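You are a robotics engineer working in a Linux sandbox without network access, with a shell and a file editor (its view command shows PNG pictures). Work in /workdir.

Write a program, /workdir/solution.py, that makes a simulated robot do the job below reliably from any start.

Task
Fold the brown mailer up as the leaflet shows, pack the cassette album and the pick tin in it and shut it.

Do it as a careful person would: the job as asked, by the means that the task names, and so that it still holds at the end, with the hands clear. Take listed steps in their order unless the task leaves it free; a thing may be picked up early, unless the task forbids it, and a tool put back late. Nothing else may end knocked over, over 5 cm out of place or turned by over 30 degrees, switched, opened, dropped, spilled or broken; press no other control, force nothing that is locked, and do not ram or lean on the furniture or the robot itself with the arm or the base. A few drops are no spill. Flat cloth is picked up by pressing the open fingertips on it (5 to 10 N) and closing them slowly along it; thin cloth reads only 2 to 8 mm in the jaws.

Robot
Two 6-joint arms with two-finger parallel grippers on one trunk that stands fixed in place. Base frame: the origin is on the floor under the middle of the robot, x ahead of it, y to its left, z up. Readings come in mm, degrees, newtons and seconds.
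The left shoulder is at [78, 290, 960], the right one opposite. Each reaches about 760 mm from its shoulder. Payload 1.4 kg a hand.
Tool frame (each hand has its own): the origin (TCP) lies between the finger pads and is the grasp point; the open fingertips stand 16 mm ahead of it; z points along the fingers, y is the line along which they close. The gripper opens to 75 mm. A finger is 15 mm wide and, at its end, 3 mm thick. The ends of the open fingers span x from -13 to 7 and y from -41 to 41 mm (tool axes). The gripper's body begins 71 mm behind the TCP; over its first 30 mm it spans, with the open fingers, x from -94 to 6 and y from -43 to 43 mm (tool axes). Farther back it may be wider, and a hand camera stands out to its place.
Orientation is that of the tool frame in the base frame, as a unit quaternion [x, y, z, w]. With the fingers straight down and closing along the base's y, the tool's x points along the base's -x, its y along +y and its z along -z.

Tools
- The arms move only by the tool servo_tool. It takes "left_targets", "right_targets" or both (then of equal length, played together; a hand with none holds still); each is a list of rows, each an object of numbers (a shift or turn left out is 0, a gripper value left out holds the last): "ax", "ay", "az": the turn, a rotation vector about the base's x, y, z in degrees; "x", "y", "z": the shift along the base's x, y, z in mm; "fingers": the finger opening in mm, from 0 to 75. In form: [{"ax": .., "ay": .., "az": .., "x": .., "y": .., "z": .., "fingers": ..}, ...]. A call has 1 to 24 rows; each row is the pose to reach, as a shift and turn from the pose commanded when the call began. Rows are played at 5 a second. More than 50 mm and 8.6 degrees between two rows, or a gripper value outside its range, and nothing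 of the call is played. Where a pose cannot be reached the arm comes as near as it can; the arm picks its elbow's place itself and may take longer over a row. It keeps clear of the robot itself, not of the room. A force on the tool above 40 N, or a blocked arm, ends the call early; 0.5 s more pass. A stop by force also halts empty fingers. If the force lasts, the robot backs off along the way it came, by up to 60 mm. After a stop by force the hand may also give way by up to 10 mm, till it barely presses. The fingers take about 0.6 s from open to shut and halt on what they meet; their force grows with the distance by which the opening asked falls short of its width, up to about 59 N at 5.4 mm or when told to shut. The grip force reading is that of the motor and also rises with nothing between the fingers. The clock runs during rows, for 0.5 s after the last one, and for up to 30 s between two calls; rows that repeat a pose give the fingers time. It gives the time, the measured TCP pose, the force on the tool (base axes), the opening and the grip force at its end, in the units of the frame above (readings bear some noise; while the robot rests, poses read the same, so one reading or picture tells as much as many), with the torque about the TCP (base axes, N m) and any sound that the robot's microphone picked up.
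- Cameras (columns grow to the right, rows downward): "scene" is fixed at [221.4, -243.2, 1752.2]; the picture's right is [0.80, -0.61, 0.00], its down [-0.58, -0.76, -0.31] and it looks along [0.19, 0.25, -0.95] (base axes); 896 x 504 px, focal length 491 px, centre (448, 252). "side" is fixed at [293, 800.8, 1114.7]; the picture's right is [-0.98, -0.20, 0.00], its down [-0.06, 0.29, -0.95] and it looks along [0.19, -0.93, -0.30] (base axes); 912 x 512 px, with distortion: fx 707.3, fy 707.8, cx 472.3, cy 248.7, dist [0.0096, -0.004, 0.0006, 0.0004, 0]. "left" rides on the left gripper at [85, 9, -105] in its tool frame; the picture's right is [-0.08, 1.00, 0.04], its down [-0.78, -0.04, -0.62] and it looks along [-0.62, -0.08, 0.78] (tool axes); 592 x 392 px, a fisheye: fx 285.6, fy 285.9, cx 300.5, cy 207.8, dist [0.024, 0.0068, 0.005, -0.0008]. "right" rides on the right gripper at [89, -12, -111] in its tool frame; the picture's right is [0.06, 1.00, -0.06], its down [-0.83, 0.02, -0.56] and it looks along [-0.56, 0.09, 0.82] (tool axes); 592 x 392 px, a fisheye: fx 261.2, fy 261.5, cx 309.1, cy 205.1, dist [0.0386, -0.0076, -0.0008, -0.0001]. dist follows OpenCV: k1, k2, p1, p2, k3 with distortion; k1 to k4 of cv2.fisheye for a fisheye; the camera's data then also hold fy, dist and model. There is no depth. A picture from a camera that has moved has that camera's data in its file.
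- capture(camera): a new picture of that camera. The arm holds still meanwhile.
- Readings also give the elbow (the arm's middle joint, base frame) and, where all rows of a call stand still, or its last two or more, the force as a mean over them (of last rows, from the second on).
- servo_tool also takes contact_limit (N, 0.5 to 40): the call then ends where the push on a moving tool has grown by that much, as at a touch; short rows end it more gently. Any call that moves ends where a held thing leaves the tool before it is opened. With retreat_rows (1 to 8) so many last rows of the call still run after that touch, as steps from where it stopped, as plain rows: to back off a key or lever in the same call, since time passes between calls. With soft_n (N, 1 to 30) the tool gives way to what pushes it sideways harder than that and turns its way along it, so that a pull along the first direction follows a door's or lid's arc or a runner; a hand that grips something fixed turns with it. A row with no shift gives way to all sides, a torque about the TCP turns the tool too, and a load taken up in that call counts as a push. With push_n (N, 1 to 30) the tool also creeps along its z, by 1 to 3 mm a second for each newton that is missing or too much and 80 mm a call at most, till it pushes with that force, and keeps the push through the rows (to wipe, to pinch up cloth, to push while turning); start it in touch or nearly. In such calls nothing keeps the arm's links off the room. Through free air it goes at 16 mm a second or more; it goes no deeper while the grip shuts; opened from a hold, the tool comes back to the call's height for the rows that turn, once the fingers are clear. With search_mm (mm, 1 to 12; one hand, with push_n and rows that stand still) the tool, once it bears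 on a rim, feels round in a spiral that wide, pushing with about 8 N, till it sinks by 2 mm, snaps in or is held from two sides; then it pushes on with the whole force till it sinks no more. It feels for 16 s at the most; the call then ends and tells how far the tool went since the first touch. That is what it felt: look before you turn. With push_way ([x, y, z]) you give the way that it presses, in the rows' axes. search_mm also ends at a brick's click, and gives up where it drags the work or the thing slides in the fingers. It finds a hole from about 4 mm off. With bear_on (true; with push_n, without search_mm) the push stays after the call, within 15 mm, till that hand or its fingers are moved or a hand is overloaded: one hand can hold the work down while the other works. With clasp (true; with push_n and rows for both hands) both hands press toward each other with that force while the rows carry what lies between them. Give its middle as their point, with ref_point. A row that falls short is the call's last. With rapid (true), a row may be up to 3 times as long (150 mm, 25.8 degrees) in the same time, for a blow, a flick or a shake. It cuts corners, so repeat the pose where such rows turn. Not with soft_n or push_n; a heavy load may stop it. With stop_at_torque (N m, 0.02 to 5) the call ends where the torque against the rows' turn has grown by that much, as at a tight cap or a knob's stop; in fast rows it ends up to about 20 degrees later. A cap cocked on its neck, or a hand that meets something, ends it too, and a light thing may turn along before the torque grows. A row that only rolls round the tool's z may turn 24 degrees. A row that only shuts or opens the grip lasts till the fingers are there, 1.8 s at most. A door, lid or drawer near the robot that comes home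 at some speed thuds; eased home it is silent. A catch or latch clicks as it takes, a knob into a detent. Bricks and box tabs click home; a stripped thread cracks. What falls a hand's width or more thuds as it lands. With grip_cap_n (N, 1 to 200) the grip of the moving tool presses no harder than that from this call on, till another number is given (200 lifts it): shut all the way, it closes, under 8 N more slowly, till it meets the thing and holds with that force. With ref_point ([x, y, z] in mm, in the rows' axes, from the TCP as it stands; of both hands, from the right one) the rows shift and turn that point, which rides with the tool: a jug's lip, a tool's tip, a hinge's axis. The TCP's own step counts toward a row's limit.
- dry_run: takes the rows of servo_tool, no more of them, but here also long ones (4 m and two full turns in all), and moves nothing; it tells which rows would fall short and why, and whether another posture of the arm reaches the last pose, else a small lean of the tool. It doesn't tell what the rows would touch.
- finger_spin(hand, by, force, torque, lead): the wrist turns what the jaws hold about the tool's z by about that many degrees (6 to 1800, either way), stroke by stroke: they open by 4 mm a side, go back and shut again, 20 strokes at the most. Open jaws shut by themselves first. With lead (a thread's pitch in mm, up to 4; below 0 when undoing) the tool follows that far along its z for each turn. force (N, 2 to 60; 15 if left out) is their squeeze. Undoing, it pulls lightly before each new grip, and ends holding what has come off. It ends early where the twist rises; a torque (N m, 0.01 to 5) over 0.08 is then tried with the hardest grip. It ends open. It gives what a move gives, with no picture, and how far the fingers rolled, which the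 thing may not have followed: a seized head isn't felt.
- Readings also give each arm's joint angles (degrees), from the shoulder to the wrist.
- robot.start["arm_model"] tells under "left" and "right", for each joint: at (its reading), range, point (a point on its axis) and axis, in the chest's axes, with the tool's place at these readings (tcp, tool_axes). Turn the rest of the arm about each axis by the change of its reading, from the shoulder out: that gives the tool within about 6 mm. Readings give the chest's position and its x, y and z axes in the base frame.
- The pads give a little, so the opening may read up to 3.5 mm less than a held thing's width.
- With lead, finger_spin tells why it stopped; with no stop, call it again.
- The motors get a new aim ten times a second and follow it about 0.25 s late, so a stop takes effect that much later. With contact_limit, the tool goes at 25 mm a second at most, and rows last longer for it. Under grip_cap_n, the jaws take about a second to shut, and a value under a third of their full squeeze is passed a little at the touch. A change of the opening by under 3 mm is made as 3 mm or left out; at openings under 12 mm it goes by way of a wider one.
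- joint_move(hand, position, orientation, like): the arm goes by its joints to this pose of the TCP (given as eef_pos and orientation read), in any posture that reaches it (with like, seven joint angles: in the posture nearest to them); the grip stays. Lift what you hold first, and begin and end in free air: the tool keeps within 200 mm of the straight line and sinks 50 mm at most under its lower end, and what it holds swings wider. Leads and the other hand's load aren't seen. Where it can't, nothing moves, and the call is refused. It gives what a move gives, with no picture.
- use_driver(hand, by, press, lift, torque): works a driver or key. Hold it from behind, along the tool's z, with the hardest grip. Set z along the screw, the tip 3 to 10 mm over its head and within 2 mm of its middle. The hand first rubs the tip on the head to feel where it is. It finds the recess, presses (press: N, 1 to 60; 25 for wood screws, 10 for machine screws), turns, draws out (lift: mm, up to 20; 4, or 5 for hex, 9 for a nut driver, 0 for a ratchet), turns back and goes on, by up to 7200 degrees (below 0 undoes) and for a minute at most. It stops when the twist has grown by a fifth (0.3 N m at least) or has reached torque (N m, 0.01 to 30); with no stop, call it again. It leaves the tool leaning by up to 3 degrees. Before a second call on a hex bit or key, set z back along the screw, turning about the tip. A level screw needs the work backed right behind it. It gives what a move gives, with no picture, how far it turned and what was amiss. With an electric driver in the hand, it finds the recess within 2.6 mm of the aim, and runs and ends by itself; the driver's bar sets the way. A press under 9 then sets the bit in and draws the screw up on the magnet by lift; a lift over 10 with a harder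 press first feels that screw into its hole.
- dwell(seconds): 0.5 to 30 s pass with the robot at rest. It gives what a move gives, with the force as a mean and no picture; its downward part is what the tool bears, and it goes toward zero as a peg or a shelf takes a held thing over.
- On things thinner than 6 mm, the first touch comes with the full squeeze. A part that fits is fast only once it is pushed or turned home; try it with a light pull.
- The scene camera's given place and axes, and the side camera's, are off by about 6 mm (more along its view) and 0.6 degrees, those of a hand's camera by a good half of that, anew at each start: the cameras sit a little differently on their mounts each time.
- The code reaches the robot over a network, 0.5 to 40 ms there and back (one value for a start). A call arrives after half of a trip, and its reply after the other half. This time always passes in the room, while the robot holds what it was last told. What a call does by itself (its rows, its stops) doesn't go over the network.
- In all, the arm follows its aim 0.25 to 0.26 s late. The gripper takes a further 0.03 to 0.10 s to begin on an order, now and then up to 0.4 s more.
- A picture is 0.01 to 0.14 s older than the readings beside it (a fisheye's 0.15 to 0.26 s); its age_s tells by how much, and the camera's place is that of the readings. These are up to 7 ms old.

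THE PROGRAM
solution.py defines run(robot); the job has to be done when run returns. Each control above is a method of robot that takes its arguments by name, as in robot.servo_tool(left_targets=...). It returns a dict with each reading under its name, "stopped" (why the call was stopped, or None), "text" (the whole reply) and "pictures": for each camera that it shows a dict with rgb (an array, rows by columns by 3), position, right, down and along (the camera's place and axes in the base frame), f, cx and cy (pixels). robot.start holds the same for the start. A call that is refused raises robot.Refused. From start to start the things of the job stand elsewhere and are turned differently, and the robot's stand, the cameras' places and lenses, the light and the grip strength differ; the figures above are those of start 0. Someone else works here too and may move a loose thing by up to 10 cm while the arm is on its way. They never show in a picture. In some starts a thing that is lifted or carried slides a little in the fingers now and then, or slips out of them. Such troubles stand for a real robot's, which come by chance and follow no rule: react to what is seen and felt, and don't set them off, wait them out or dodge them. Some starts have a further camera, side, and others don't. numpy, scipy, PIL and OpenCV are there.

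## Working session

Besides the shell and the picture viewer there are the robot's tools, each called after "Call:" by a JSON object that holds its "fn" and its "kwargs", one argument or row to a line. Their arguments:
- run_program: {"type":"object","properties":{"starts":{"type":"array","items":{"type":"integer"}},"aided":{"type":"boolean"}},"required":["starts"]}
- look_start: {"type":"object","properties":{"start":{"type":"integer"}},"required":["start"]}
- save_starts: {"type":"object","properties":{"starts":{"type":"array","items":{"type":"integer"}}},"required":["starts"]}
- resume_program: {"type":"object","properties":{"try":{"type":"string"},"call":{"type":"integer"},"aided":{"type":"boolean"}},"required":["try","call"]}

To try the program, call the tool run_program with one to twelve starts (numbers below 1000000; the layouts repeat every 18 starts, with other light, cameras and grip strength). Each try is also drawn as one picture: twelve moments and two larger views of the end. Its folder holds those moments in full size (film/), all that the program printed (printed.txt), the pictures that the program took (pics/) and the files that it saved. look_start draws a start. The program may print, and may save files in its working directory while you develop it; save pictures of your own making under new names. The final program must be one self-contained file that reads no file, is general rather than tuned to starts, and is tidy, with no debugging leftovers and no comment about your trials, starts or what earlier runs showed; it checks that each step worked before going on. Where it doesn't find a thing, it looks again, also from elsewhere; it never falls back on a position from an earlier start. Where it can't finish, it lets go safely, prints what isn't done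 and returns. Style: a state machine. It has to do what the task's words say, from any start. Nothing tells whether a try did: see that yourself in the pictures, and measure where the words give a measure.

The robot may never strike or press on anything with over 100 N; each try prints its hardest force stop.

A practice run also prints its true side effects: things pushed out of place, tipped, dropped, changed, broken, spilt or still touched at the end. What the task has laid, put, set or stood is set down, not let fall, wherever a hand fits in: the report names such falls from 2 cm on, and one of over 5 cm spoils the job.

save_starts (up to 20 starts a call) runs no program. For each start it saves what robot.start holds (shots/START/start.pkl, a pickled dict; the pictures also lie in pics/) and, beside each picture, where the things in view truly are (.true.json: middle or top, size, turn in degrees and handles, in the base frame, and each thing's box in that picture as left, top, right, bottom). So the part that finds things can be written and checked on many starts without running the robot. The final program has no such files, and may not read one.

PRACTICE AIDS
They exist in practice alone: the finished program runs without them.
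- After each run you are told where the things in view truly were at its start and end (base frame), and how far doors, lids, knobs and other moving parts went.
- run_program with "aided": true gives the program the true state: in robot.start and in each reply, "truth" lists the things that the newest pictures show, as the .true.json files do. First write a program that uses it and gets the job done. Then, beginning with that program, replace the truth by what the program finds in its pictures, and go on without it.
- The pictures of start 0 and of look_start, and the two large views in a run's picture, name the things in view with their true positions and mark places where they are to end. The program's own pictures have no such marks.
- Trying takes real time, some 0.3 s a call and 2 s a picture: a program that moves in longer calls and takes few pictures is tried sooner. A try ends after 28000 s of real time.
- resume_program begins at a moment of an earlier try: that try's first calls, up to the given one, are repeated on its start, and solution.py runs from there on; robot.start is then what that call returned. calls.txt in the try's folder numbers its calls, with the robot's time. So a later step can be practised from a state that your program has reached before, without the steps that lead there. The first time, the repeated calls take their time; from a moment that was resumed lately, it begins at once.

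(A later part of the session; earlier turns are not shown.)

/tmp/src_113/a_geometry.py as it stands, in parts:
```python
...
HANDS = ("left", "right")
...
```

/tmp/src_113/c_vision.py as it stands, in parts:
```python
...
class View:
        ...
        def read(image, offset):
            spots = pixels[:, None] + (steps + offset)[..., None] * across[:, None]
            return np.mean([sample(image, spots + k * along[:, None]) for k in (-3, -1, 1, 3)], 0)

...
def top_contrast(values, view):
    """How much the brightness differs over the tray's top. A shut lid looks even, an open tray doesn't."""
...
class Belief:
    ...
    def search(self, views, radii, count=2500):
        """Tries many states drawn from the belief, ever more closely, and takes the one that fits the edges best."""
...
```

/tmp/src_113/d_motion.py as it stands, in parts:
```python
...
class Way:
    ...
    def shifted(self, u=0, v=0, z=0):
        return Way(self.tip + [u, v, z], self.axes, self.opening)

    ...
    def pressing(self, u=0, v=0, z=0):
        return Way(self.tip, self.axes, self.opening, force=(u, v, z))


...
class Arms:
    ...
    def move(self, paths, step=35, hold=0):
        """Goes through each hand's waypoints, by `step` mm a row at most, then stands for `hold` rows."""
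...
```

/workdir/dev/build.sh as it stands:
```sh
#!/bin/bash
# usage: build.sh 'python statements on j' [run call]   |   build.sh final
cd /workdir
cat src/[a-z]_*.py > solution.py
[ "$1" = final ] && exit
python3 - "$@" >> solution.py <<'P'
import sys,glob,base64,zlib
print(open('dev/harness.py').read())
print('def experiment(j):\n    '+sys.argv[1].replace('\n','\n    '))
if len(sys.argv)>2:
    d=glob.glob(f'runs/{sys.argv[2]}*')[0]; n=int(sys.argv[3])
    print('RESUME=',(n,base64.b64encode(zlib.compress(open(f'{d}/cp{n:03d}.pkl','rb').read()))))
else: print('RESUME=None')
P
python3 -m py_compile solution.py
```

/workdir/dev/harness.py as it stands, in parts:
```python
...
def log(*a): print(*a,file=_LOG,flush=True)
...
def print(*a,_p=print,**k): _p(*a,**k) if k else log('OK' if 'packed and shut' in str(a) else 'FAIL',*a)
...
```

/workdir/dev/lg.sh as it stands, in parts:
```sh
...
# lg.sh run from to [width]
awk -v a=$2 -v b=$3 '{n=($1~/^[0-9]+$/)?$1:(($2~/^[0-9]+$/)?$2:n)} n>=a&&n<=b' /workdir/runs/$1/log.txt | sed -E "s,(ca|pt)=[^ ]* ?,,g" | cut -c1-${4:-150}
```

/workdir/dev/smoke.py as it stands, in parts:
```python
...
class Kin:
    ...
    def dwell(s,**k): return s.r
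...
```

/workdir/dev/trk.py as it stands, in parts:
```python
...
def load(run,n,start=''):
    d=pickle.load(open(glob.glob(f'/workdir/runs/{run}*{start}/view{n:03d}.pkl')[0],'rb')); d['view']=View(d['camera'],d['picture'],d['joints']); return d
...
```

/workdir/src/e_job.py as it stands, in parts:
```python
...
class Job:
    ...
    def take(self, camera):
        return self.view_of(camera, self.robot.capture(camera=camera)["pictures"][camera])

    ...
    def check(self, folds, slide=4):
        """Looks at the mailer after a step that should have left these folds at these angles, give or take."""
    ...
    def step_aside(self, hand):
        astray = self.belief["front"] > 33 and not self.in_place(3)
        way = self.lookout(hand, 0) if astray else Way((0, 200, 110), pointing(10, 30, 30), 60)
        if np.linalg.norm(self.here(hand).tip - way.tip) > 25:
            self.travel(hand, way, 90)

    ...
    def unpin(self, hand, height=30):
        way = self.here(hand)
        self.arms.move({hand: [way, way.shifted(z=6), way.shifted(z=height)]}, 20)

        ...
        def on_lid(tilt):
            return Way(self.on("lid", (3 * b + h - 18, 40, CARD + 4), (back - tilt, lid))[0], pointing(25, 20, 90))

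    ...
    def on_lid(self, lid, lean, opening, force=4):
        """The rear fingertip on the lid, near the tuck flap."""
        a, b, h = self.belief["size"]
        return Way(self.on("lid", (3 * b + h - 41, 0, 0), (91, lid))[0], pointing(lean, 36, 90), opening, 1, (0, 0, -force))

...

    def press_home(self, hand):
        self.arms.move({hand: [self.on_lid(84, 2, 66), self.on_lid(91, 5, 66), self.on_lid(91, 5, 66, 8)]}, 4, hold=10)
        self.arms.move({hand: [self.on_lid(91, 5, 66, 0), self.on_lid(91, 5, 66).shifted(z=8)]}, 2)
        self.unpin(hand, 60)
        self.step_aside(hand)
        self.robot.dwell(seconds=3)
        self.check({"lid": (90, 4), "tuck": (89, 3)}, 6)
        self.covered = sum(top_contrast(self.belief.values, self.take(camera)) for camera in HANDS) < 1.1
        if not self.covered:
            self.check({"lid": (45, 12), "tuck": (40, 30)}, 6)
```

View /workdir/runs/116_start79/film.png

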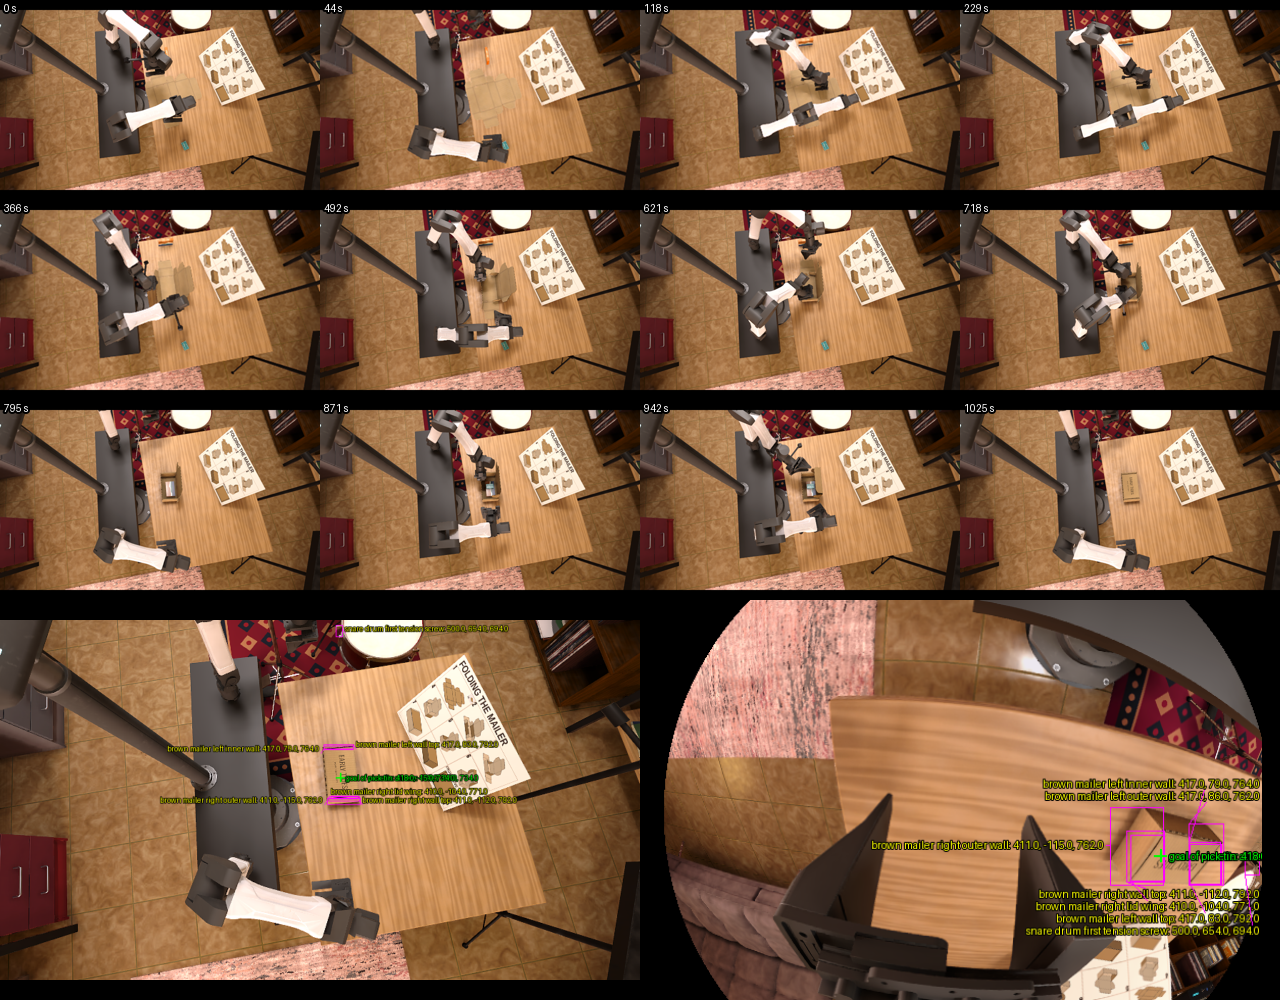

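```bash
cd /workdir && python3 - <<'P'
import glob,re
for d in sorted(glob.glob('runs/1[01][3689]_start*')+glob.glob('runs/09[36]_start*')):
    try: L=open(d+'/log.txt').read().split('\n')
    except: continue
    cur={'L':0,'T':0}; out=[]; ph=False
    for l in L:
        for k,v in re.findall(r' (L|T)=(-?\d+)',l): cur[k]=int(v)
        if ' press_home ' in l: ph=True; out.append(f"{cur['L']}/{cur['T']}"+re.search(r'F\([^)]*\)',l)[0][1:])
        elif ph and re.search(r' (SEE|VIS) ',l): out.append('see '+' '.join(re.findall(r' (L:\d+) ',l))+f" true {cur['L']}"); ph=False
        elif 'STATE PRESS' in l: out.append('PRESS')
    if out: print(d[5:],' '.join(out),'| end',cur)
P
```

```text
093_start10 91/88(-2 2 20) 92/88(1 0 -2) see L:90 true 92 | end {'L': 92, 'T': 88}
093_start14 91/89(0 1 16) 91/89(0 1 0) see L:89 true 91 | end {'L': 91, 'T': 89}
093_start17 91/88(-2 3 20) 91/88(-1 0 -1) see L:90 true 91 | end {'L': 91, 'T': 88}
093_start4 91/88(-2 2 21) 91/88(0 1 -1) see L:89 true 91 | end {'L': 91, 'T': 88}
093_start5 91/88(-3 4 22) 88/92(1 -1 -1) see L:88 true 88 | end {'L': 88, 'T': 92}
093_start8 91/88(0 2 17) 91/88(0 0 -1) see L:89 true 91 | end {'L': 91, 'T': 88}
096_start18 91/88(-1 2 12) 91/88(0 0 -1) see L:89 true 91 | end {'L': 91, 'T': 88}
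096_start20 91/88(-2 3 13) 91/88(1 -1 -1) see L:89 true 91 | end {'L': 91, 'T': 88}
096_start21 89/91(1 -1 4) 89/91(0 0 -1) see L:88 true 89 PRESS 92/88(-5 5 17) 92/88(1 -1 -1) see L:90 true 92 | end {'L': 92, 'T': 88}
096_start25 91/88(0 0 7) 91/88(0 0 0) see L:89 true 91 | end {'L': 91, 'T': 88}
096_start27 91/88(0 0 9) 91/88(0 0 -2) see L:89 true 91 | end {'L': 91, 'T': 88}
096_start29 91/88(-1 2 11) 91/88(0 0 -1) see L:89 true 91 | end {'L': 91, 'T': 88}
096_start30 PRESS 31/-4(0 3 6) 18/-4(-1 0 -1) see L:90 true 16 | end {'L': 16, 'T': -4}
096_start33 92/88(-2 5 17) 92/88(0 0 0) see L:90 true 92 | end {'L': 92, 'T': 88}
096_start34 92/88(-4 6 20) 92/88(1 -2 -1) see L:90 true 92 | end {'L': 92, 'T': 88}
103_start37 91/88(-1 2 9) 91/88(2 -1 -1) see L:90 true 91 | end {'L': 91, 'T': 88}
103_start38 91/88(-2 3 13) 91/88(1 -1 -1) see L:90 true 91 | end {'L': 91, 'T': 88}
103_start40 91/88(-2 3 13) 89/90(0 0 -1) see L:87 true 88 PRESS 92/88(-6 7 22) 91/89(0 0 -1) see L:91 true 91 | end {'L': 91, 'T': 89}
103_start44 91/88(0 1 10) 91/88(0 -1 0) see L:87 true 91 PRESS 92/88(-3 3 12) 92/88(1 -2 -2) see L:90 true 92 | end {'L': 92, 'T': 88}
103_start45 91/88(0 1 10) 91/88(0 -1 -2) see L:87 true 91 PRESS 92/88(-4 5 17) 86/93(0 -1 -2) see L:87 true 86 PRESS 92/88(-5 4 16) 86/93(0 1 -1) see L:86 true 86 | end {'L': 86, 'T': 93}
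103_start46 82/-37(2 -1 5) 75/-26(1 -1 2) see L:89 true 48 | end {'L': 48, 'T': -6}
103_start49 90/89(2 -1 4) 90/89(0 0 -1) see L:89 true 90 | end {'L': 90, 'T': 89}
103_start53 91/89(0 1 10) 91/89(0 0 -1) see L:89 true 91 | end {'L': 91, 'T': 89}
106_start41 88/20(-4 5 20) 87/36(1 0 -1) see L:55 true 55 87/35(-2 3 14) 83/37(0 0 0) see L:96 true 56 87/31(-5 4 17) 85/37(0 0 1) see L:95 true 57 87/32(-4 4 16) 86/37(0 0 -1) see L:95 true 57 88/30(-5 5 18) 86/37(1 0 1) see L:96 true 57 | end {'L': 57, 'T': 41}
108_start22 91/88(2 -1 5) 91/88(0 0 0) see L:90 true 91 | end {'L': 91, 'T': 88}
108_start23 92/88(-3 5 19) 91/88(-1 0 -1) see L:90 true 91 | end {'L': 91, 'T': 88}
108_start26 91/88(-1 2 11) 91/88(0 0 -2) see L:89 true 91 | end {'L': 91, 'T': 88}
108_start28 91/88(0 1 10) 91/88(0 1 -1) see L:90 true 91 | end {'L': 91, 'T': 88}
108_start32 91/89(0 2 10) 91/89(0 0 -1) see L:90 true 91 | end {'L': 91, 'T': 89}
108_start35 72/120(-3 4 16) 70/118(3 -1 2) see L:40 true 41 | end {'L': 41, 'T': 103}
108_start36 91/88(1 0 8) 91/88(1 0 -1) see L:90 true 91 | end {'L': 91, 'T': 88}
108_start39 91/88(-1 2 11) 91/88(1 1 -1) see L:89 true 91 | end {'L': 91, 'T': 88}
108_start43 91/88(0 1 10) 91/88(0 0 -1) see L:89 true 91 | end {'L': 91, 'T': 88}
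108_start47 91/88(0 1 6) 91/88(0 0 -1) see L:90 true 91 | end {'L': 91, 'T': 88}
108_start51 91/89(-1 3 11) 91/89(1 0 -1) see L:87 true 91 PRESS 92/88(-4 5 16) 91/88(0 2 -1) see L:89 true 91 | end {'L': 91, 'T': 88}
108_start52 91/88(-2 4 15) 90/89(1 0 -2) see L:87 true 90 PRESS 92/88(-5 5 17) 92/88(0 -1 0) see L:87 true 92 | end {'L': 92, 'T': 88}
109_start23 91/89(-2 2 10) 91/89(1 0 -1) see L:90 true 91 | end {'L': 91, 'T': 89}
113_start55 91/88(-1 1 11) 91/88(0 0 0) see L:90 true 91 | end {'L': 91, 'T': 88}
113_start56 92/88(-4 5 18) 91/88(1 0 -1) see L:89 true 91 | end {'L': 91, 'T': 88}
113_start57 91/88(-1 2 11) 91/88(0 1 -2) see L:90 true 91 | end {'L': 91, 'T': 88}
113_start59 91/89(-1 3 12) 91/89(0 -1 0) see L:89 true 91 | end {'L': 91, 'T': 89}
113_start60 91/89(2 -1 2) 91/89(0 0 -2) see L:89 true 91 | end {'L': 91, 'T': 89}
113_start63 91/88(-1 2 12) 91/89(1 -1 -1) see L:89 true 91 | end {'L': 91, 'T': 89}
113_start65 91/88(-1 1 7) 91/88(0 -1 -1) see L:90 true 91 | end {'L': 91, 'T': 88}
113_start66 91/89(0 2 11) 91/88(0 0 -1) see L:90 true 91 | end {'L': 91, 'T': 88}
113_start67 91/88(0 1 9) 91/88(0 0 0) see L:88 true 91 PRESS 92/88(-3 4 15) 92/88(0 -1 -1) see L:90 true 92 | end {'L': 92, 'T': 88}
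113_start68 91/88(-1 2 11) 91/88(1 -1 -1) see L:90 true 91 | end {'L': 91, 'T': 88}
113_start71 91/88(-3 4 14) 91/88(0 0 -1) see L:90 true 91 | end {'L': 91, 'T': 88}
116_start72 91/88(-2 3 12) 91/89(0 1 -1) see L:89 true 91 | end {'L': 91, 'T': 89}
116_start73 91/88(-1 1 7) 91/88(2 0 -1) see L:89 true 91 | end {'L': 91, 'T': 88}
116_start74 91/88(-2 4 16) 92/88(-1 -1 -1) see L:89 true 92 | end {'L': 92, 'T': 88}
116_start75 91/88(-1 2 10) 91/88(0 -1 -1) see L:87 true 91 PRESS 92/88(-6 6 17) 91/88(0 0 -1) see L:90 true 91 | end {'L': 91, 'T': 88}
116_start76 91/88(0 1 8) 91/88(2 -1 -2) see L:89 true 91 | end {'L': 91, 'T': 88}
116_start77 91/89(-2 3 13) 91/88(1 0 -1) see L:87 true 91 PRESS 92/88(-4 5 19) 92/88(0 0 -1) see L:90 true 92 | end {'L': 92, 'T': 88}
116_start78 91/89(-2 4 12) 91/88(0 0 0) see L:90 true 91 | end {'L': 91, 'T': 88}
116_start79 91/88(-2 3 11) 91/88(1 0 -2) see L:87 true 91 PRESS 92/88(-3 3 16) 88/92(1 0 0) see L:87 true 88 | end {'L': 88, 'T': 92}
116_start80 91/88(-1 3 13) 91/88(0 0 -1) see L:87 true 91 PRESS 92/88(-3 3 13) 90/89(0 0 -1) see L:89 true 90 | end {'L': 90, 'T': 89}
116_start81 91/88(0 2 11) 91/88(0 0 -2) see L:89 true 91 | end {'L': 91, 'T': 88}
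116_start82 91/88(0 1 8) 91/88(0 1 -1) see L:89 true 91 | end {'L': 91, 'T': 88}
116_start83 91/88(-1 2 12) 91/88(2 0 -1) see L:91 true 91 | end {'L': 91, 'T': 88}
```

```bash
cd /workdir && python3 - <<'P'
from dev.ed import *
rep('''        self.arms.move({hand: [self.on_lid(84, 2, 66), self.on_lid(91, 5, 66), self.on_lid(91, 5, 66, 8)]}, 4, hold=10)
''','''        """Presses the lid down, only till it is felt to bear on the walls, and looks whether it stays there."""
        self.arms.move({hand: [self.on_lid(84, 2, 66, 2)]}, 4)
        for force in (2, 4, 6, 8, 10):
            self.arms.move({hand: [self.on_lid(91, 5, 66, force)]}, 3, hold=4)
            if self.arms.force(hand)[2] > 6:
                break
''')
P
dev/build.sh 'for k in range(3): j.press_lid("left")' 116_start79 413; grep -n "STATE PRESS" runs/103_start45/log.txt
```

```text
290:380 STATE PRESS_LID left t=802
298:390 STATE PRESS_LID left t=826
```

Call:
{"fn": "resume_program", "kwargs": {
  "try": "116_start79",
  "call": 413,
  "aided": true
}}

```text
start 79: the program ran to its end; ended at 1059 s after 36 calls; force stops 0; side effects: none; picture: runs/117_start79/film.png
truly, at the start (base frame, mm): brown mailer middle [359.0, -78.0, 732.0], turned -80.0 degrees; cassette album middle [421.0, 233.0, 763.0], turned -89.0 degrees; brown mailer inside top [363.0, -77.0, 734.0], turned -80.0 degrees; pick tin middle [465.0, -437.0, 738.0], turned 109.0 degrees; brown mailer right front ear middle [296.0, -212.0, 732.0], turned to -0.0 degrees (shut 90.0, open 0.0); brown mailer right outer wall middle [381.0, -207.0, 732.0], turned to -0.0 degrees (shut 90.0, open 0.0); brown mailer right wall top middle [386.0, -239.0, 732.0], turned to 0.0 degrees (shut 90.0, open 0.0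); brown mailer right inner wall middle [392.0, -271.0, 732.0], turned to 0.0 degrees (shut 90.0, open 0.0); brown mailer right back ear middle [463.0, -184.0, 732.0], turned to 0.0 degrees (shut 90.0, open 0.0); brown mailer front wall middle [275.0, -92.0, 732.0], turned to 0.0 degrees (shut 90.0, open 0.0); brown mailer left front ear middle [256.0, 28.0, 732.0], turned to -0.0 degrees (shut 90.0, open 0.0); brown mailer left outer wall middle [337.0, 51.0, 732.0], turned to -0.0 degrees (shut 90.0, open 0.0); brown mailer left wall top middle [332.0, 83.0, 732.0], turned to 0.0 degrees (shut 90.0, open 0.0); brown mailer left inner wall middle [327.0, 115.0, 732.0], turned to 0.0 degrees (shut 90.0, open 0.0); brown mailer back wall middle [444.0, -64.0, 732.0], turned to -0.0 degrees (shut 90.0, open 0.0); brown mailer left back ear middle [422.0, 56.0, 732.0], turned to 0.0 degrees (shut 90.0, open 0.0)
truly, at the end (base frame, mm): brown mailer middle [415.0, -16.0, 732.0], turned -92.0 degrees; cassette album middle [423.0, -27.0, 743.0], turned 89.0 degrees; brown mailer inside top [419.0, -16.0, 734.0], turned -92.0 degrees; pick tin middle [420.0, -14.0, 759.0], turned 178.0 degrees; brown mailer right wall top middle [412.0, -114.0, 792.0], turned to 80.3 degrees (shut 90.0, open 0.0); brown mailer left wall top middle [418.0, 81.0, 792.0], turned to 79.8 degrees (shut 90.0, open 0.0); brown mailer right outer wall middle [412.0, -117.0, 762.0], turned to 89.6 degrees (shut 90.0, open 0.0); brown mailer left outer wall middle [418.0, 84.0, 762.0], turned to 89.6 degrees (shut 90.0, open 0.0); brown mailer right lid wing middle [411.0, -106.0, 771.0], turned to 88.9 degrees (shut 90.0, open 0.0); brown mailer right inner wall middle [412.0, -110.0, 763.0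], turned to 98.9 degrees (shut 90.0, open 0.0); brown mailer right front ear middle [381.0, -113.0, 761.0], turned to 89.5 degrees (shut 90.0, open 0.0); brown mailer left lid wing middle [417.0, 73.0, 771.0], turned to 90.3 degrees (shut 90.0, open 0.0); brown mailer left inner wall middle [418.0, 77.0, 764.0], turned to 99.4 degrees (shut 90.0, open 0.0); brown mailer right back ear middle [443.0, -115.0, 760.0], turned to 89.5 degrees (shut 90.0, open 0.0); brown mailer left back ear middle [448.0, 80.0, 760.0], turned to 89.5 degrees (shut 90.0, open 0.0); brown mailer left front ear middle [386.0, 82.0, 761.0], turned to 89.5 degrees (shut 90.0, open 0.0)
truly, parts that move: brown mailer right front ear turns from 90 (shut) to 0 (open) degrees: -0 at the start, -29.1 to 153.3 on the way, 89.5 at the end; brown mailer right outer wall turns from 90 (shut) to 0 (open) degrees: -0 at the start, -0 to 90.4 on the way, 89.6 at the end; brown mailer right wall top turns from 90 (shut) to 0 (open) degrees: 0 at the start, 0 to 102.4 on the way, 80.3 at the end; brown mailer right inner wall turns from 90 (shut) to 0 (open) degrees: 0 at the start, -3.5 to 109.3 on the way, 98.9 at the end; brown mailer right back ear turns from 90 (shut) to 0 (open) degrees: 0 at the start, -18.2 to 152.2 on the way, 89.5 at the end; brown mailer front wall turns from 90 (shut) to 0 (open) degrees: 0 at the start, 0 to 147.4 on the way, 89.4 at the end; brown mailer left front ear turns from 90 (shut) to 0 (open) degrees: -0 at the start, -29.1 to 157 on the way, 89.5 at the end; brown mailer left outer wall turns from 90 (shut) to 0 (open) degrees: -0 at the start, -0 to 90.4 on the way, 89.6 at the end
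```

```bash
cd /workdir && cut -c1-170 runs/117_start79/log.txt | sed -E 's/ (ca|pt)=[^ ]*//g'
```

```text
414 travel l(-52 0 79) g66 e(-5 0 -2) F(0 0 1)  bm=[408,-8,732]-92/0 rfe=90 row=90 rwt=80 riw=99 rbe=90 F=89 lfe=90 low=90 lwt=
415 press_home l(-53 4 66) g66 e(-3 4 -2) F(0 1 1)  
416 press_home l(-51 2 57) g66 e(-1 2 0) F(-2 3 10)  bm=[410,-11,732]-92/0 L=92
417 press_home l(-46 -1 67) g66 e(4 -1 2) F(0 0 -1)  bm=[411,-12,732]-92/0 L=88 T=92
418 unpin l(-38 -2 130) g66 e(8 -1 3) F(0 1 0)  
419 travel l(4 202 110) g60 e(4 2 0) F(-2 0 0)  
423 SEE 53 e(4 1 0)  | L:87 T:87 |  3s
426 travel l(-51 0 79) g66 e(-3 0 -1) F(0 0 0)  
427 press_home l(-54 3 65) g66 e(-4 3 -2) F(0 0 2)  
428 press_home l(-51 0 58) g66 e(-1 0 1) F(-2 2 7)  bm=[412,-13,732]-92/0 L=92 T=88
429 press_home l(-47 -3 67) g66 e(4 -3 2) F(0 0 -1)  bm=[413,-14,732]-92/0 L=89 T=90
430 unpin l(-41 -7 132) g66 e(6 -4 5) F(0 0 -1)  
431 travel l(4 200 111) g60 e(4 0 1) F(-2 0 0)  
435 SEE 51 e(3 1 0)  | L:87 T:87 |  3s
438 travel l(-52 0 78) g66 e(-4 0 -2) F(0 0 1)  
439 press_home l(-54 3 65) g66 e(-4 3 -2) F(1 0 1)  
440 press_home l(-51 0 58) g66 e(-1 0 0) F(-1 2 8)  bm=[414,-16,732]-92/0 L=92 T=88
441 press_home l(-46 -2 67) g66 e(4 -2 2) F(0 -1 -1)  bm=[415,-16,732]-92/0 L=88 T=92
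442 unpin l(-39 -5 131) g66 e(7 -3 4) F(0 0 0)  
443 travel l(4 201 111) g60 e(4 1 1) F(-2 0 0)  
447 SEE 53 e(4 1 0)  | L:87 T:87 |  3s
END bm=[415,-16,732]-92/0 rfe=90 row=90 rwt=80 riw=99 rbe=90 F=89 lfe=90 low=90 lwt=80 liw=99 B=91 lbe=90 rlw=89 llw=90 L=88 T
```

```bash
cd /workdir && python3 - <<'P'
import pickle,glob
for run,ns in (('116_start79',range(402,423)),('117_start79',range(414,443)),('116_start77',range(388,412))):
    print(run)
    for n in ns:
        try: T=pickle.load(open(f'runs/{run}/cp{n:03d}.pkl','rb'))[3]
        except Exception as e: continue
        print(n,{k:(T[k]['now'],n-T[k]['n']) if T[k]['n']!=n else T[k]['now'] for k in ('F','B','L','T','llw','rlw')})
P
```

```text
116_start79
402 {'F': 89.4, 'B': 91.3, 'L': 78.1, 'T': 133.5, 'llw': 90.4, 'rlw': 88.7}
403 {'F': 89.4, 'B': 91.3, 'L': 78.9, 'T': 98.8, 'llw': 90.3, 'rlw': 88.7}
404 {'F': 89.2, 'B': 91.2, 'L': 91.2, 'T': 88.4, 'llw': 90.3, 'rlw': 89.0}
405 {'F': 89.3, 'B': 91.2, 'L': 91.1, 'T': 88.5, 'llw': 90.3, 'rlw': 89.0}
406 {'F': 89.3, 'B': 91.2, 'L': 91.1, 'T': 88.5, 'llw': 90.3, 'rlw': 89.0}
407 {'F': (89.3, 1), 'B': (91.2, 1), 'L': (91.1, 1), 'T': (88.5, 1), 'llw': 90.3, 'rlw': 89.0}
411 {'F': (89.3, 5), 'B': (91.2, 5), 'L': (91.1, 5), 'T': (88.5, 5), 'llw': 90.3, 'rlw': 89.0}
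413 {'F': (89.3, 7), 'B': (91.2, 7), 'L': (91.1, 7), 'T': (88.5, 7), 'llw': 90.3, 'rlw': 89.0}
414 {'F': 89.3, 'B': 91.2, 'L': 91.1, 'T': 88.5, 'llw': 90.3, 'rlw': 89.0}
415 {'F': 89.3, 'B': 91.0, 'L': 91.5, 'T': 88.0, 'llw': 90.3, 'rlw': 89.0}
416 {'F': 89.3, 'B': 90.9, 'L': 88.0, 'T': 91.5, 'llw': 90.3, 'rlw': 88.9}
417 {'F': 89.3, 'B': (90.9, 1), 'L': 88.0, 'T': 91.5, 'llw': 90.3, 'rlw': 88.9}
418 {'F': (89.3, 1), 'B': (90.9, 2), 'L': (88.0, 1), 'T': (91.5, 1), 'llw': 90.3, 'rlw': 88.9}
422 {'F': (89.3, 5), 'B': (90.9, 6), 'L': (88.0, 5), 'T': (91.5, 5), 'llw': 90.3, 'rlw': 88.9}
117_start79
414 {'F': 89.3, 'B': 91.2, 'L': 91.1, 'T': 88.5, 'llw': 90.3, 'rlw': 89.0}
415 {'F': 89.3, 'B': 91.2, 'L': 91.1, 'T': 88.5, 'llw': 90.3, 'rlw': 89.0}
416 {'F': 89.3, 'B': 91.0, 'L': 91.5, 'T': 88.0, 'llw': 90.3, 'rlw': 89.0}
417 {'F': 89.3, 'B': 90.9, 'L': 87.7, 'T': 91.9, 'llw': 90.3, 'rlw': 88.9}
418 {'F': 89.3, 'B': (90.9, 1), 'L': 87.7, 'T': 91.9, 'llw': 90.3, 'rlw': 88.9}
419 {'F': (89.3, 1), 'B': (90.9, 2), 'L': (87.7, 1), 'T': (91.9, 1), 'llw': 90.3, 'rlw': 88.9}
423 {'F': (89.3, 5), 'B': (90.9, 6), 'L': (87.7, 5), 'T': (91.9, 5), 'llw': 90.3, 'rlw': 88.9}
426 {'F': 89.3, 'B': 90.9, 'L': 87.7, 'T': 91.9, 'llw': 90.3, 'rlw': 88.9}
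427 {'F': 89.3, 'B': 90.9, 'L': 87.9, 'T': 91.7, 'llw': 90.3, 'rlw': 88.9}
428 {'F': 89.4, 'B': 90.9, 'L': 91.5, 'T': 88.0, 'llw': 90.3, 'rlw': 89.0}
429 {'F': 89.4, 'B': 90.9, 'L': 89.2, 'T': 90.4, 'llw': 90.3, 'rlw': 88.9}
430 {'F': 89.4, 'B': (90.9, 1), 'L': 89.2, 'T': 90.4, 'llw': 90.3, 'rlw': 88.9}
431 {'F': (89.4, 1), 'B': (90.9, 2), 'L': (89.2, 1), 'T': (90.4, 1), 'llw': 90.3, 'rlw': 88.9}
435 {'F': (89.4, 5), 'B': (90.9, 6), 'L': (89.2, 5), 'T': (90.4, 5), 'llw': 90.3, 'rlw': 88.9}
438 {'F': 89.4, 'B': 90.9, 'L': 89.2, 'T': 90.4, 'llw': 90.3, 'rlw': 88.9}
439 {'F': 89.4, 'B': 90.9, 'L': 89.2, 'T': 90.4, 'llw': 90.3, 'rlw': 88.9}
440 {'F': 89.4, 'B': 90.9, 'L': 91.5, 'T': 88.0, 'llw': 90.3, 'rlw': 89.0}
441 {'F': 89.4, 'B': 90.9, 'L': 88.1, 'T': 91.5, 'llw': 90.3, 'rlw': 88.9}
442 {'F': 89.4, 'B': (90.9, 1), 'L': 88.1, 'T': 91.5, 'llw': 90.3, 'rlw': 88.9}
116_start77
388 {'F': 89.4, 'B': 91.4, 'L': 45.6, 'T': 135.5, 'llw': 86.9, 'rlw': 87.0}
389 {'F': 89.4, 'B': (91.4, 1), 'L': 77.1, 'T': 132.8, 'llw': 88.4, 'rlw': 88.4}
390 {'F': 89.4, 'B': (91.4, 2), 'L': 78.7, 'T': 98.4, 'llw': 88.5, 'rlw': 88.5}
391 {'F': 89.2, 'B': (91.4, 3), 'L': 90.9, 'T': 88.6, 'llw': 88.9, 'rlw': 88.9}
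392 {'F': 89.2, 'B': (91.4, 4), 'L': 91.0, 'T': 88.5, 'llw': 88.9, 'rlw': 88.9}
393 {'F': 89.2, 'B': (91.4, 5), 'L': 91.0, 'T': 88.5, 'llw': 88.9, 'rlw': 88.9}
394 {'F': (89.2, 1), 'B': (91.4, 6), 'L': (91.0, 1), 'T': (88.5, 1), 'llw': 88.9, 'rlw': 88.9}
398 {'F': (89.2, 5), 'B': (91.4, 10), 'L': (91.0, 5), 'T': (88.5, 5), 'llw': 88.9, 'rlw': 88.9}
400 {'F': (89.2, 7), 'B': (91.4, 12), 'L': (91.0, 7), 'T': (88.5, 7), 'llw': 88.9, 'rlw': 88.9}
401 {'F': 89.2, 'B': (91.4, 13), 'L': 91.0, 'T': 88.5, 'llw': 88.9, 'rlw': 88.9}
402 {'F': 89.3, 'B': (91.4, 14), 'L': 91.5, 'T': 88.0, 'llw': 88.9, 'rlw': 88.9}
403 {'F': 89.3, 'B': (91.4, 15), 'L': 91.5, 'T': 88.0, 'llw': 88.9, 'rlw': 88.9}
404 {'F': 89.3, 'B': (91.4, 16), 'L': 91.5, 'T': 88.0, 'llw': 88.9, 'rlw': 88.9}
405 {'F': (89.3, 1), 'B': (91.4, 17), 'L': (91.5, 1), 'T': (88.0, 1), 'llw': 88.9, 'rlw': 88.9}
409 {'F': (89.3, 5), 'B': (91.4, 21), 'L': (91.5, 5), 'T': (88.0, 5), 'llw': 88.9, 'rlw': 88.9}
411 {'F': (89.3, 7), 'B': (91.4, 23), 'L': (91.5, 7), 'T': (88.0, 7), 'llw': 88.9, 'rlw': 88.9}
```

```bash
cd /workdir && python3 - <<'P'
from dev.ed import *
sub('press_home','''
    def press_home(self, hand):
        """Presses the lid down till it bears on the walls, and draws it forward, which wedges the tuck flap fast."""
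        shut = self.on_lid(91, 5, 66)
        self.arms.move({hand: [self.on_lid(84, 2, 66, 2)]}, 4)
        for force in (2, 4, 6, 8, 10):
            self.arms.move({hand: [shut.pressing(z=-force)]}, 3, hold=4)
            if self.arms.force(hand)[2] > 6:
                break
        self.arms.move({hand: [shut.shifted(u=-10).pressing(z=-force), shut.shifted(u=-17), shut.shifted(u=-20, z=8)]}, 2)
        self.unpin(hand, 60)
        self.step_aside(hand)
        self.robot.dwell(seconds=3)
        self.check({"lid": (90, 4), "tuck": (89, 3)}, 9)
        self.covered = sum(top_contrast(self.belief.values, self.take(camera)) for camera in HANDS) < 1.1
        if not self.covered:
            self.check({"lid": (45, 12), "tuck": (40, 30)}, 6)
''')
P
dev/build.sh 'for k in range(3): j.press_lid("left")' 116_start79 424
```

```text
(no output)
```

Call:
{"fn": "resume_program", "kwargs": {
  "try": "116_start79",
  "call": 424,
  "aided": true
}}

```text
start 79: the program ran to its end; ended at 1091 s after 37 calls; force stops 0; side effects: none; picture: runs/118_start79/film.png
truly, at the start (base frame, mm): brown mailer middle [359.0, -78.0, 732.0], turned -80.0 degrees; cassette album middle [421.0, 233.0, 763.0], turned -89.0 degrees; brown mailer inside top [363.0, -77.0, 734.0], turned -80.0 degrees; pick tin middle [465.0, -437.0, 738.0], turned 109.0 degrees; brown mailer right front ear middle [296.0, -212.0, 732.0], turned to -0.0 degrees (shut 90.0, open 0.0); brown mailer right outer wall middle [381.0, -207.0, 732.0], turned to -0.0 degrees (shut 90.0, open 0.0); brown mailer right wall top middle [386.0, -239.0, 732.0], turned to 0.0 degrees (shut 90.0, open 0.0); brown mailer right inner wall middle [392.0, -271.0, 732.0], turned to 0.0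 degrees (shut 90.0, open 0.0); brown mailer right back ear middle [463.0, -184.0, 732.0], turned to 0.0 degrees (shut 90.0, open 0.0); brown mailer front wall middle [275.0, -92.0, 732.0], turned to 0.0 degrees (shut 90.0, open 0.0); brown mailer left front ear middle [256.0, 28.0, 732.0], turned to -0.0 degrees (shut 90.0, open 0.0); brown mailer left outer wall middle [337.0, 51.0, 732.0], turned to -0.0 degrees (shut 90.0, open 0.0); brown mailer left wall top middle [332.0, 83.0, 732.0], turned to 0.0 degrees (shut 90.0, open 0.0); brown mailer left inner wall middle [327.0, 115.0, 732.0], turned to 0.0 degrees (shut 90.0, open 0.0); brown mailer back wall middle [444.0, -64.0, 732.0], turned to -0.0 degrees (shut 90.0, open 0.0); brown mailer left back ear middle [422.0, 56.0, 732.0], turned to 0.0 degrees (shut 90.0, open 0.0)
truly, at the end (base frame, mm): brown mailer middle [417.0, -20.0, 732.0], turned -91.0 degrees; cassette album middle [425.0, -30.0, 743.0], turned 89.0 degrees; brown mailer inside top [421.0, -20.0, 734.0], turned -91.0 degrees; pick tin middle [423.0, -17.0, 759.0], turned 179.0 degrees; brown mailer right wall top middle [415.0, -117.0, 792.0], turned to 80.3 degrees (shut 90.0, open 0.0); brown mailer left wall top middle [419.0, 78.0, 792.0], turned to 79.8 degrees (shut 90.0, open 0.0); brown mailer right outer wall middle [415.0, -120.0, 762.0], turned to 89.6 degrees (shut 90.0, open 0.0); brown mailer right front ear middle [383.0, -116.0, 761.0], turned to 89.5 degrees (shut 90.0, open 0.0); brown mailer right inner wall middle [415.0, -113.0, 763.0], turned to 98.9 degrees (shut 90.0, open 0.0); brown mailer right lid wing middle [415.0, -109.0, 767.0], turned to 89.0 degrees (shut 90.0, open 0.0); brown mailer left outer wall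 middle [419.0, 81.0, 762.0], turned to 89.6 degrees (shut 90.0, open 0.0); brown mailer left inner wall middle [419.0, 74.0, 764.0], turned to 99.4 degrees (shut 90.0, open 0.0); brown mailer right back ear middle [445.0, -118.0, 760.0], turned to 89.5 degrees (shut 90.0, open 0.0); brown mailer left lid wing middle [419.0, 70.0, 767.0], turned to 90.3 degrees (shut 90.0, open 0.0); brown mailer left back ear middle [450.0, 77.0, 760.0], turned to 89.5 degrees (shut 90.0, open 0.0); brown mailer left front ear middle [388.0, 78.0, 761.0], turned to 89.5 degrees (shut 90.0, open 0.0)
truly, parts that move: brown mailer right front ear turns from 90 (shut) to 0 (open) degrees: -0 at the start, -29.1 to 153.3 on the way, 89.5 at the end; brown mailer right outer wall turns from 90 (shut) to 0 (open) degrees: -0 at the start, -0 to 90.4 on the way, 89.6 at the end; brown mailer right wall top turns from 90 (shut) to 0 (open) degrees: 0 at the start, 0 to 102.4 on the way, 80.3 at the end; brown mailer right inner wall turns from 90 (shut) to 0 (open) degrees: 0 at the start, -3.5 to 109.3 on the way, 98.9 at the end; brown mailer right back ear turns from 90 (shut) to 0 (open) degrees: 0 at the start, -18.2 to 152.2 on the way, 89.5 at the end; brown mailer front wall turns from 90 (shut) to 0 (open) degrees: 0 at the start, 0 to 147.4 on the way, 89.4 at the end; brown mailer left front ear turns from 90 (shut) to 0 (open) degrees: -0 at the start, -29.1 to 157 on the way, 89.5 at the end; brown mailer left outer wall turns from 90 (shut) to 0 (open) degrees: -0 at the start, -0 to 90.4 on the way, 89.6 at the end
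```

```bash
cd /workdir && d=$(ls -d runs/* | tail -1); echo $d; cut -c1-170 $d/log.txt | sed -E 's/ (ca|pt)=[^ ]*//g'
```

```text
runs/118_start79
425 travel l(-53 -2 77) g66 e(-5 -2 -2) F(0 0 0)  bm=[414,-14,732]-92/0 rfe=90 row=90 rwt=80 riw=99 rbe=90 F=89 lfe=90 low=90 
426 press_home l(-51 3 67) g66 e(-1 3 -1) F(0 1 1)  
427 press_home l(-52 2 58) g66 e(-2 2 1) F(-1 2 6)  bm=[415,-15,732]-92/0 L=92 T=88
428 press_home l(-52 2 57) g66 e(-2 2 0) F(-2 2 10)  
429 press_home l(-66 0 67) g66 e(4 0 2) F(1 0 0)  L=91
430 unpin l(-58 -1 134) g66 e(8 -2 7) F(0 0 -1)  
431 travel l(5 202 113) g60 e(5 2 3) F(-1 0 0)  
435 SEE 51 e(4 0 0)  | L:90 T:85 |  4s
438 travel l(-53 0 75) g66 e(-4 0 -1) F(0 0 0)  
439 press_home l(-53 2 66) g66 e(-3 2 -2) F(-1 0 1)  
440 press_home l(-51 0 58) g66 e(-1 0 1) F(-2 2 8)  bm=[417,-18,732]-92/0 L=92
441 press_home l(-66 -1 65) g66 e(4 -1 0) F(1 -1 -1)  bm=[416,-18,732]-92/0 L=91
442 unpin l(-59 -4 130) g66 e(8 -3 5) F(1 -1 0)  
443 travel l(5 200 110) g60 e(5 0 0) F(-1 0 0)  
447 SEE 45 e(4 1 0)  | L:87 T:86 |  4s
450 travel l(-52 -1 79) g66 e(-4 -1 -1) F(-1 1 0)  
451 press_home l(-53 3 66) g66 e(-3 3 -2) F(-1 1 0)  
452 press_home l(-52 2 58) g66 e(-2 2 0) F(-2 3 9)  bm=[418,-19,732]-91/0 L=92
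453 press_home l(-68 -2 66) g66 e(2 -2 1) F(1 -1 0)  bm=[417,-20,732]-91/0 L=91
454 unpin l(-61 -5 129) g66 e(7 -3 3) F(0 -1 0)  
455 travel l(4 201 111) g60 e(4 1 1) F(-1 0 0)  
459 SEE 51 e(4 2 0)  | L:90 T:85 |  5s
END bm=[417,-20,732]-91/0 rfe=90 row=90 rwt=80 riw=99 rbe=90 F=89 lfe=90 low=90 lwt=80 liw=99 B=91 lbe=90 rlw=89 llw=90 L=91 T
```

```bash
cd /workdir && sed -i 's/self.check({"lid": (90, 4), "tuck": (89, 3)}, 9)/self.check({"lid": (90, 4), "tuck": (89, 3)}, 7)/' src/e_job.py; for r in 116_start78 116_start81 113_start56 116_start77; do n=$(grep -m1 "STATE LOCK_SIDE right" runs/$r/log.txt | awk '{print $1}'); echo == $r; dev/lg.sh $r $((n)) $((n+24)) 170 | grep -v -E "let_go|travel"; done
```

```text
== 116_start78
213 SEE 74 e(2 0 0)  | row:43 rwt:42 riw:-1 |  3s
213 STATE LOCK_SIDE right t=460
215 roll_side r(0 71 60) g47 e(-4 -5 4) F(-2 5 8)  riw=15 rwt=57 row=91 rfe=107 rbe=108 B=65
220 hold_ear l(35 88 39) g35 e(0 0 0) F(0 0 1)  
222 hold_ear l(19 97 21) g2 e(-4 0 -2) F(0 0 5)  bm=[419,-5,750]-89/1 riw=6 low=1 rwt=85 row=84 rfe=89 lbe=72 rbe=89 rlw=21
223 hold_ear l(22 97 25) g2 e(1 0 1) F(-1 0 0)  bm=[411,1,753]-95/4 riw=8 rwt=84 lbe=78 rlw=26
224 tuck_side r(5 67 57) g37 e(8 -5 9) F(-1 1 1)  bm=[411,10,749]-97/0 low=0 rwt=89 row=83 rfe=88 lbe=81 rlw=37
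225 tuck_side r(8 63 54) g34 e(14 -11 12) F(-1 2 6)  bm=[414,9,749]-95/0 riw=14 rwt=87 row=90 rfe=99 lbe=80 rbe=90 B=88 rlw=64
226 tuck_side r(13 69 34) g37 e(20 -8 15) F(-4 1 12)  bm=[418,5,749]-92/0 riw=38 rwt=97 row=88 rfe=90 lbe=76 rbe=89 rlw=79
228 seat_tabs r(15 75 34) g35 e(22 -12 18) F(-5 -6 15)  bm=[419,1,749]-91/0 riw=41 rwt=98 rfe=89 lbe=74 rlw=81
229 seat_tabs r(0 80 41) g34 e(7 -7 5) F(2 -3 0)  bm=[411,-6,749]-94/0 riw=37 lbe=75 rlw=83
233 seat_tabs r(-36 68 113) g50 e(1 -1 2) F(0 0 -1)  bm=[403,3,751]-99/2 riw=25 low=2 rwt=76 row=71 rfe=86 lbe=82 rbe=88 rlw=46
== 116_start81
216 SEE 88 e(3 1 0)  | row:44 rwt:45 riw:-0 |  3s
216 STATE LOCK_SIDE right t=468
218 roll_side r(0 81 63) g52 e(-4 -4 3) F(-1 1 4)  rfe=90 row=90 riw=18 rwt=56 rbe=100
223 hold_ear l(32 99 41) g35 e(-1 0 1) F(0 0 1)  
225 hold_ear l(20 107 26) g2 e(-1 0 1) F(-1 2 6)  bm=[408,-11,744]-91/0 lbe=74 rfe=88 row=83 riw=12 rwt=73 rbe=88
226 hold_ear l(25 106 34) g2 e(3 -1 5) F(0 0 0)  bm=[409,-11,745]-92/1 rfe=89 row=84 rwt=74
227 tuck_side r(6 78 58) g41 e(8 -3 8) F(0 1 1)  bm=[407,-7,745]-94/1 lbe=75 rfe=90 row=90 riw=19 rwt=78 rbe=95
228 tuck_side r(6 77 53) g39 e(12 -6 9) F(0 1 4)  lbe=76 riw=36 rwt=77 rbe=96
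229 tuck_side r(1 82 26) g42 e(9 -5 5) F(0 1 3)  bm=[405,-9,746]-94/1 lbe=75 B=82 riw=73 rwt=74 rbe=92
231 seat_tabs r(-3 93 20) g11 e(4 -6 4) F(-2 1 7)  bm=[404,-5,746]-95/1 lbe=77 riw=112 rwt=68 rbe=90
233 seat_tabs r(1 93 13) g12 e(8 -6 6) F(-4 1 12)  bm=[407,-4,745]-95/1 riw=111 rwt=69
235 seat_tabs r(2 93 6) g12 e(9 -6 6) F(-3 2 13)  riw=110 rwt=70
237 seat_tabs r(-32 84 77) g29 e(2 -1 2) F(0 0 -1)  bm=[391,-1,746]-102/1 low=1 lbe=82 rfe=85 row=55 riw=63 rwt=51 rbe=85 rlw=34
== 113_start56
223 SEE 81 e(4 -1 0)  | row:42 rwt:46 riw:-0 |  3s
223 STATE LOCK_SIDE right t=473
225 roll_side r(-1 81 59) g46 e(-4 -4 4) F(-2 3 5)  row=91 rwt=56 rfe=94 riw=17 rbe=105 B=67
230 hold_ear l(31 94 37) g36 e(-1 -1 0) F(0 0 1)  row=89 rwt=64 rfe=89 B=68
232 hold_ear l(17 107 19) g2 e(-4 2 -3) F(1 1 8)  bm=[412,-7,732]-90/0 row=84 rwt=77 rfe=88 riw=6 rbe=89 lbe=71 rlw=-3
233 hold_ear l(22 108 24) g2 e(3 1 2) F(-1 0 0)  bm=[413,-7,732]-91/0 row=83 rlw=11
234 tuck_side r(4 76 55) g37 e(7 -6 7) F(0 1 1)  bm=[407,-2,732]-95/0 row=90 rwt=84 rfe=90 riw=8 rbe=90 lbe=75
235 tuck_side r(4 75 50) g34 e(10 -7 8) F(0 2 3)  bm=[407,-1,732]-95/0 rwt=92 riw=14 lbe=76
236 tuck_side r(3 76 26) g37 e(11 -9 7) F(0 0 3)  rwt=99 riw=43
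238 seat_tabs r(3 87 23) g16 e(10 -10 7) F(-2 1 9)  bm=[406,0,732]-95/0 row=91 rwt=72 rfe=92 riw=99 rbe=93
240 seat_tabs r(4 88 19) g17 e(11 -9 9) F(-5 1 17)  bm=[407,0,732]-95/0 row=90 rwt=71 riw=101 rbe=92
242 seat_tabs r(5 88 16) g17 e(11 -9 10) F(-5 1 19)  riw=102
244 seat_tabs r(-35 76 81) g33 e(1 -3 2) F(0 0 -1)  bm=[395,2,735]-101/2 row=52 rwt=56 rfe=87 riw=58 rbe=85 low=2 lbe=82
== 116_start77
214 SEE 71 e(4 1 0)  | row:45 rwt:41 riw:-1 |  3s
214 STATE LOCK_SIDE right t=546
216 roll_side r(0 83 58) g45 e(-3 -4 4) F(-3 6 8)  riw=14 rwt=57 rbe=109 row=91 lbe=85 B=67 rfe=111
221 hold_ear l(35 95 39) g35 e(0 -2 0) F(2 -1 0)  bm=[431,-3,747]-90/0
223 hold_ear l(19 109 20) g2 e(-5 2 -2) F(1 0 6)  bm=[429,-5,748]-88/0 riw=4 rwt=78 rbe=90 row=85 lbe=70 rlw=-3 B=68 rfe=89
224 hold_ear l(24 110 25) g2 e(3 1 2) F(-1 0 0)  bm=[430,-4,748]-89/1 rbe=89 row=84 rlw=12
225 tuck_side r(6 78 55) g36 e(9 -5 8) F(0 0 1)  bm=[430,0,748]-89/0 riw=6 rwt=86 rbe=90 row=90 lbe=71 rfe=91
226 tuck_side r(7 76 51) g34 e(13 -7 9) F(0 1 4)  bm=[429,1,747]-89/0 riw=10 rwt=92 lbe=72
227 tuck_side r(6 80 26) g36 e(13 -6 7) F(0 1 4)  bm=[428,-1,747]-90/0 riw=45 rwt=99 lbe=71 rfe=90
229 seat_tabs r(4 88 25) g18 e(11 -8 9) F(-3 2 9)  bm=[427,2,747]-90/0 riw=97 rwt=73 F=86 rbe=93 row=91 lbe=72 rfe=92
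230 seat_tabs r(-1 89 30) g11 e(6 -7 3) F(-1 0 0)  bm=[424,2,750]-92/1 low=1 riw=107 rbe=90 row=90 lbe=74 rfe=90
   !! 232 {'heard': 'click, click'}
232 seat_tabs r(-1 90 21) g12 e(6 -7 4) F(-4 1 13)  bm=[424,3,747]-92/0 riw=101 rwt=80
234 seat_tabs r(-36 79 88) g28 e(3 -2 1) F(1 0 -1)  bm=[424,2,748]-92/0 riw=99
```

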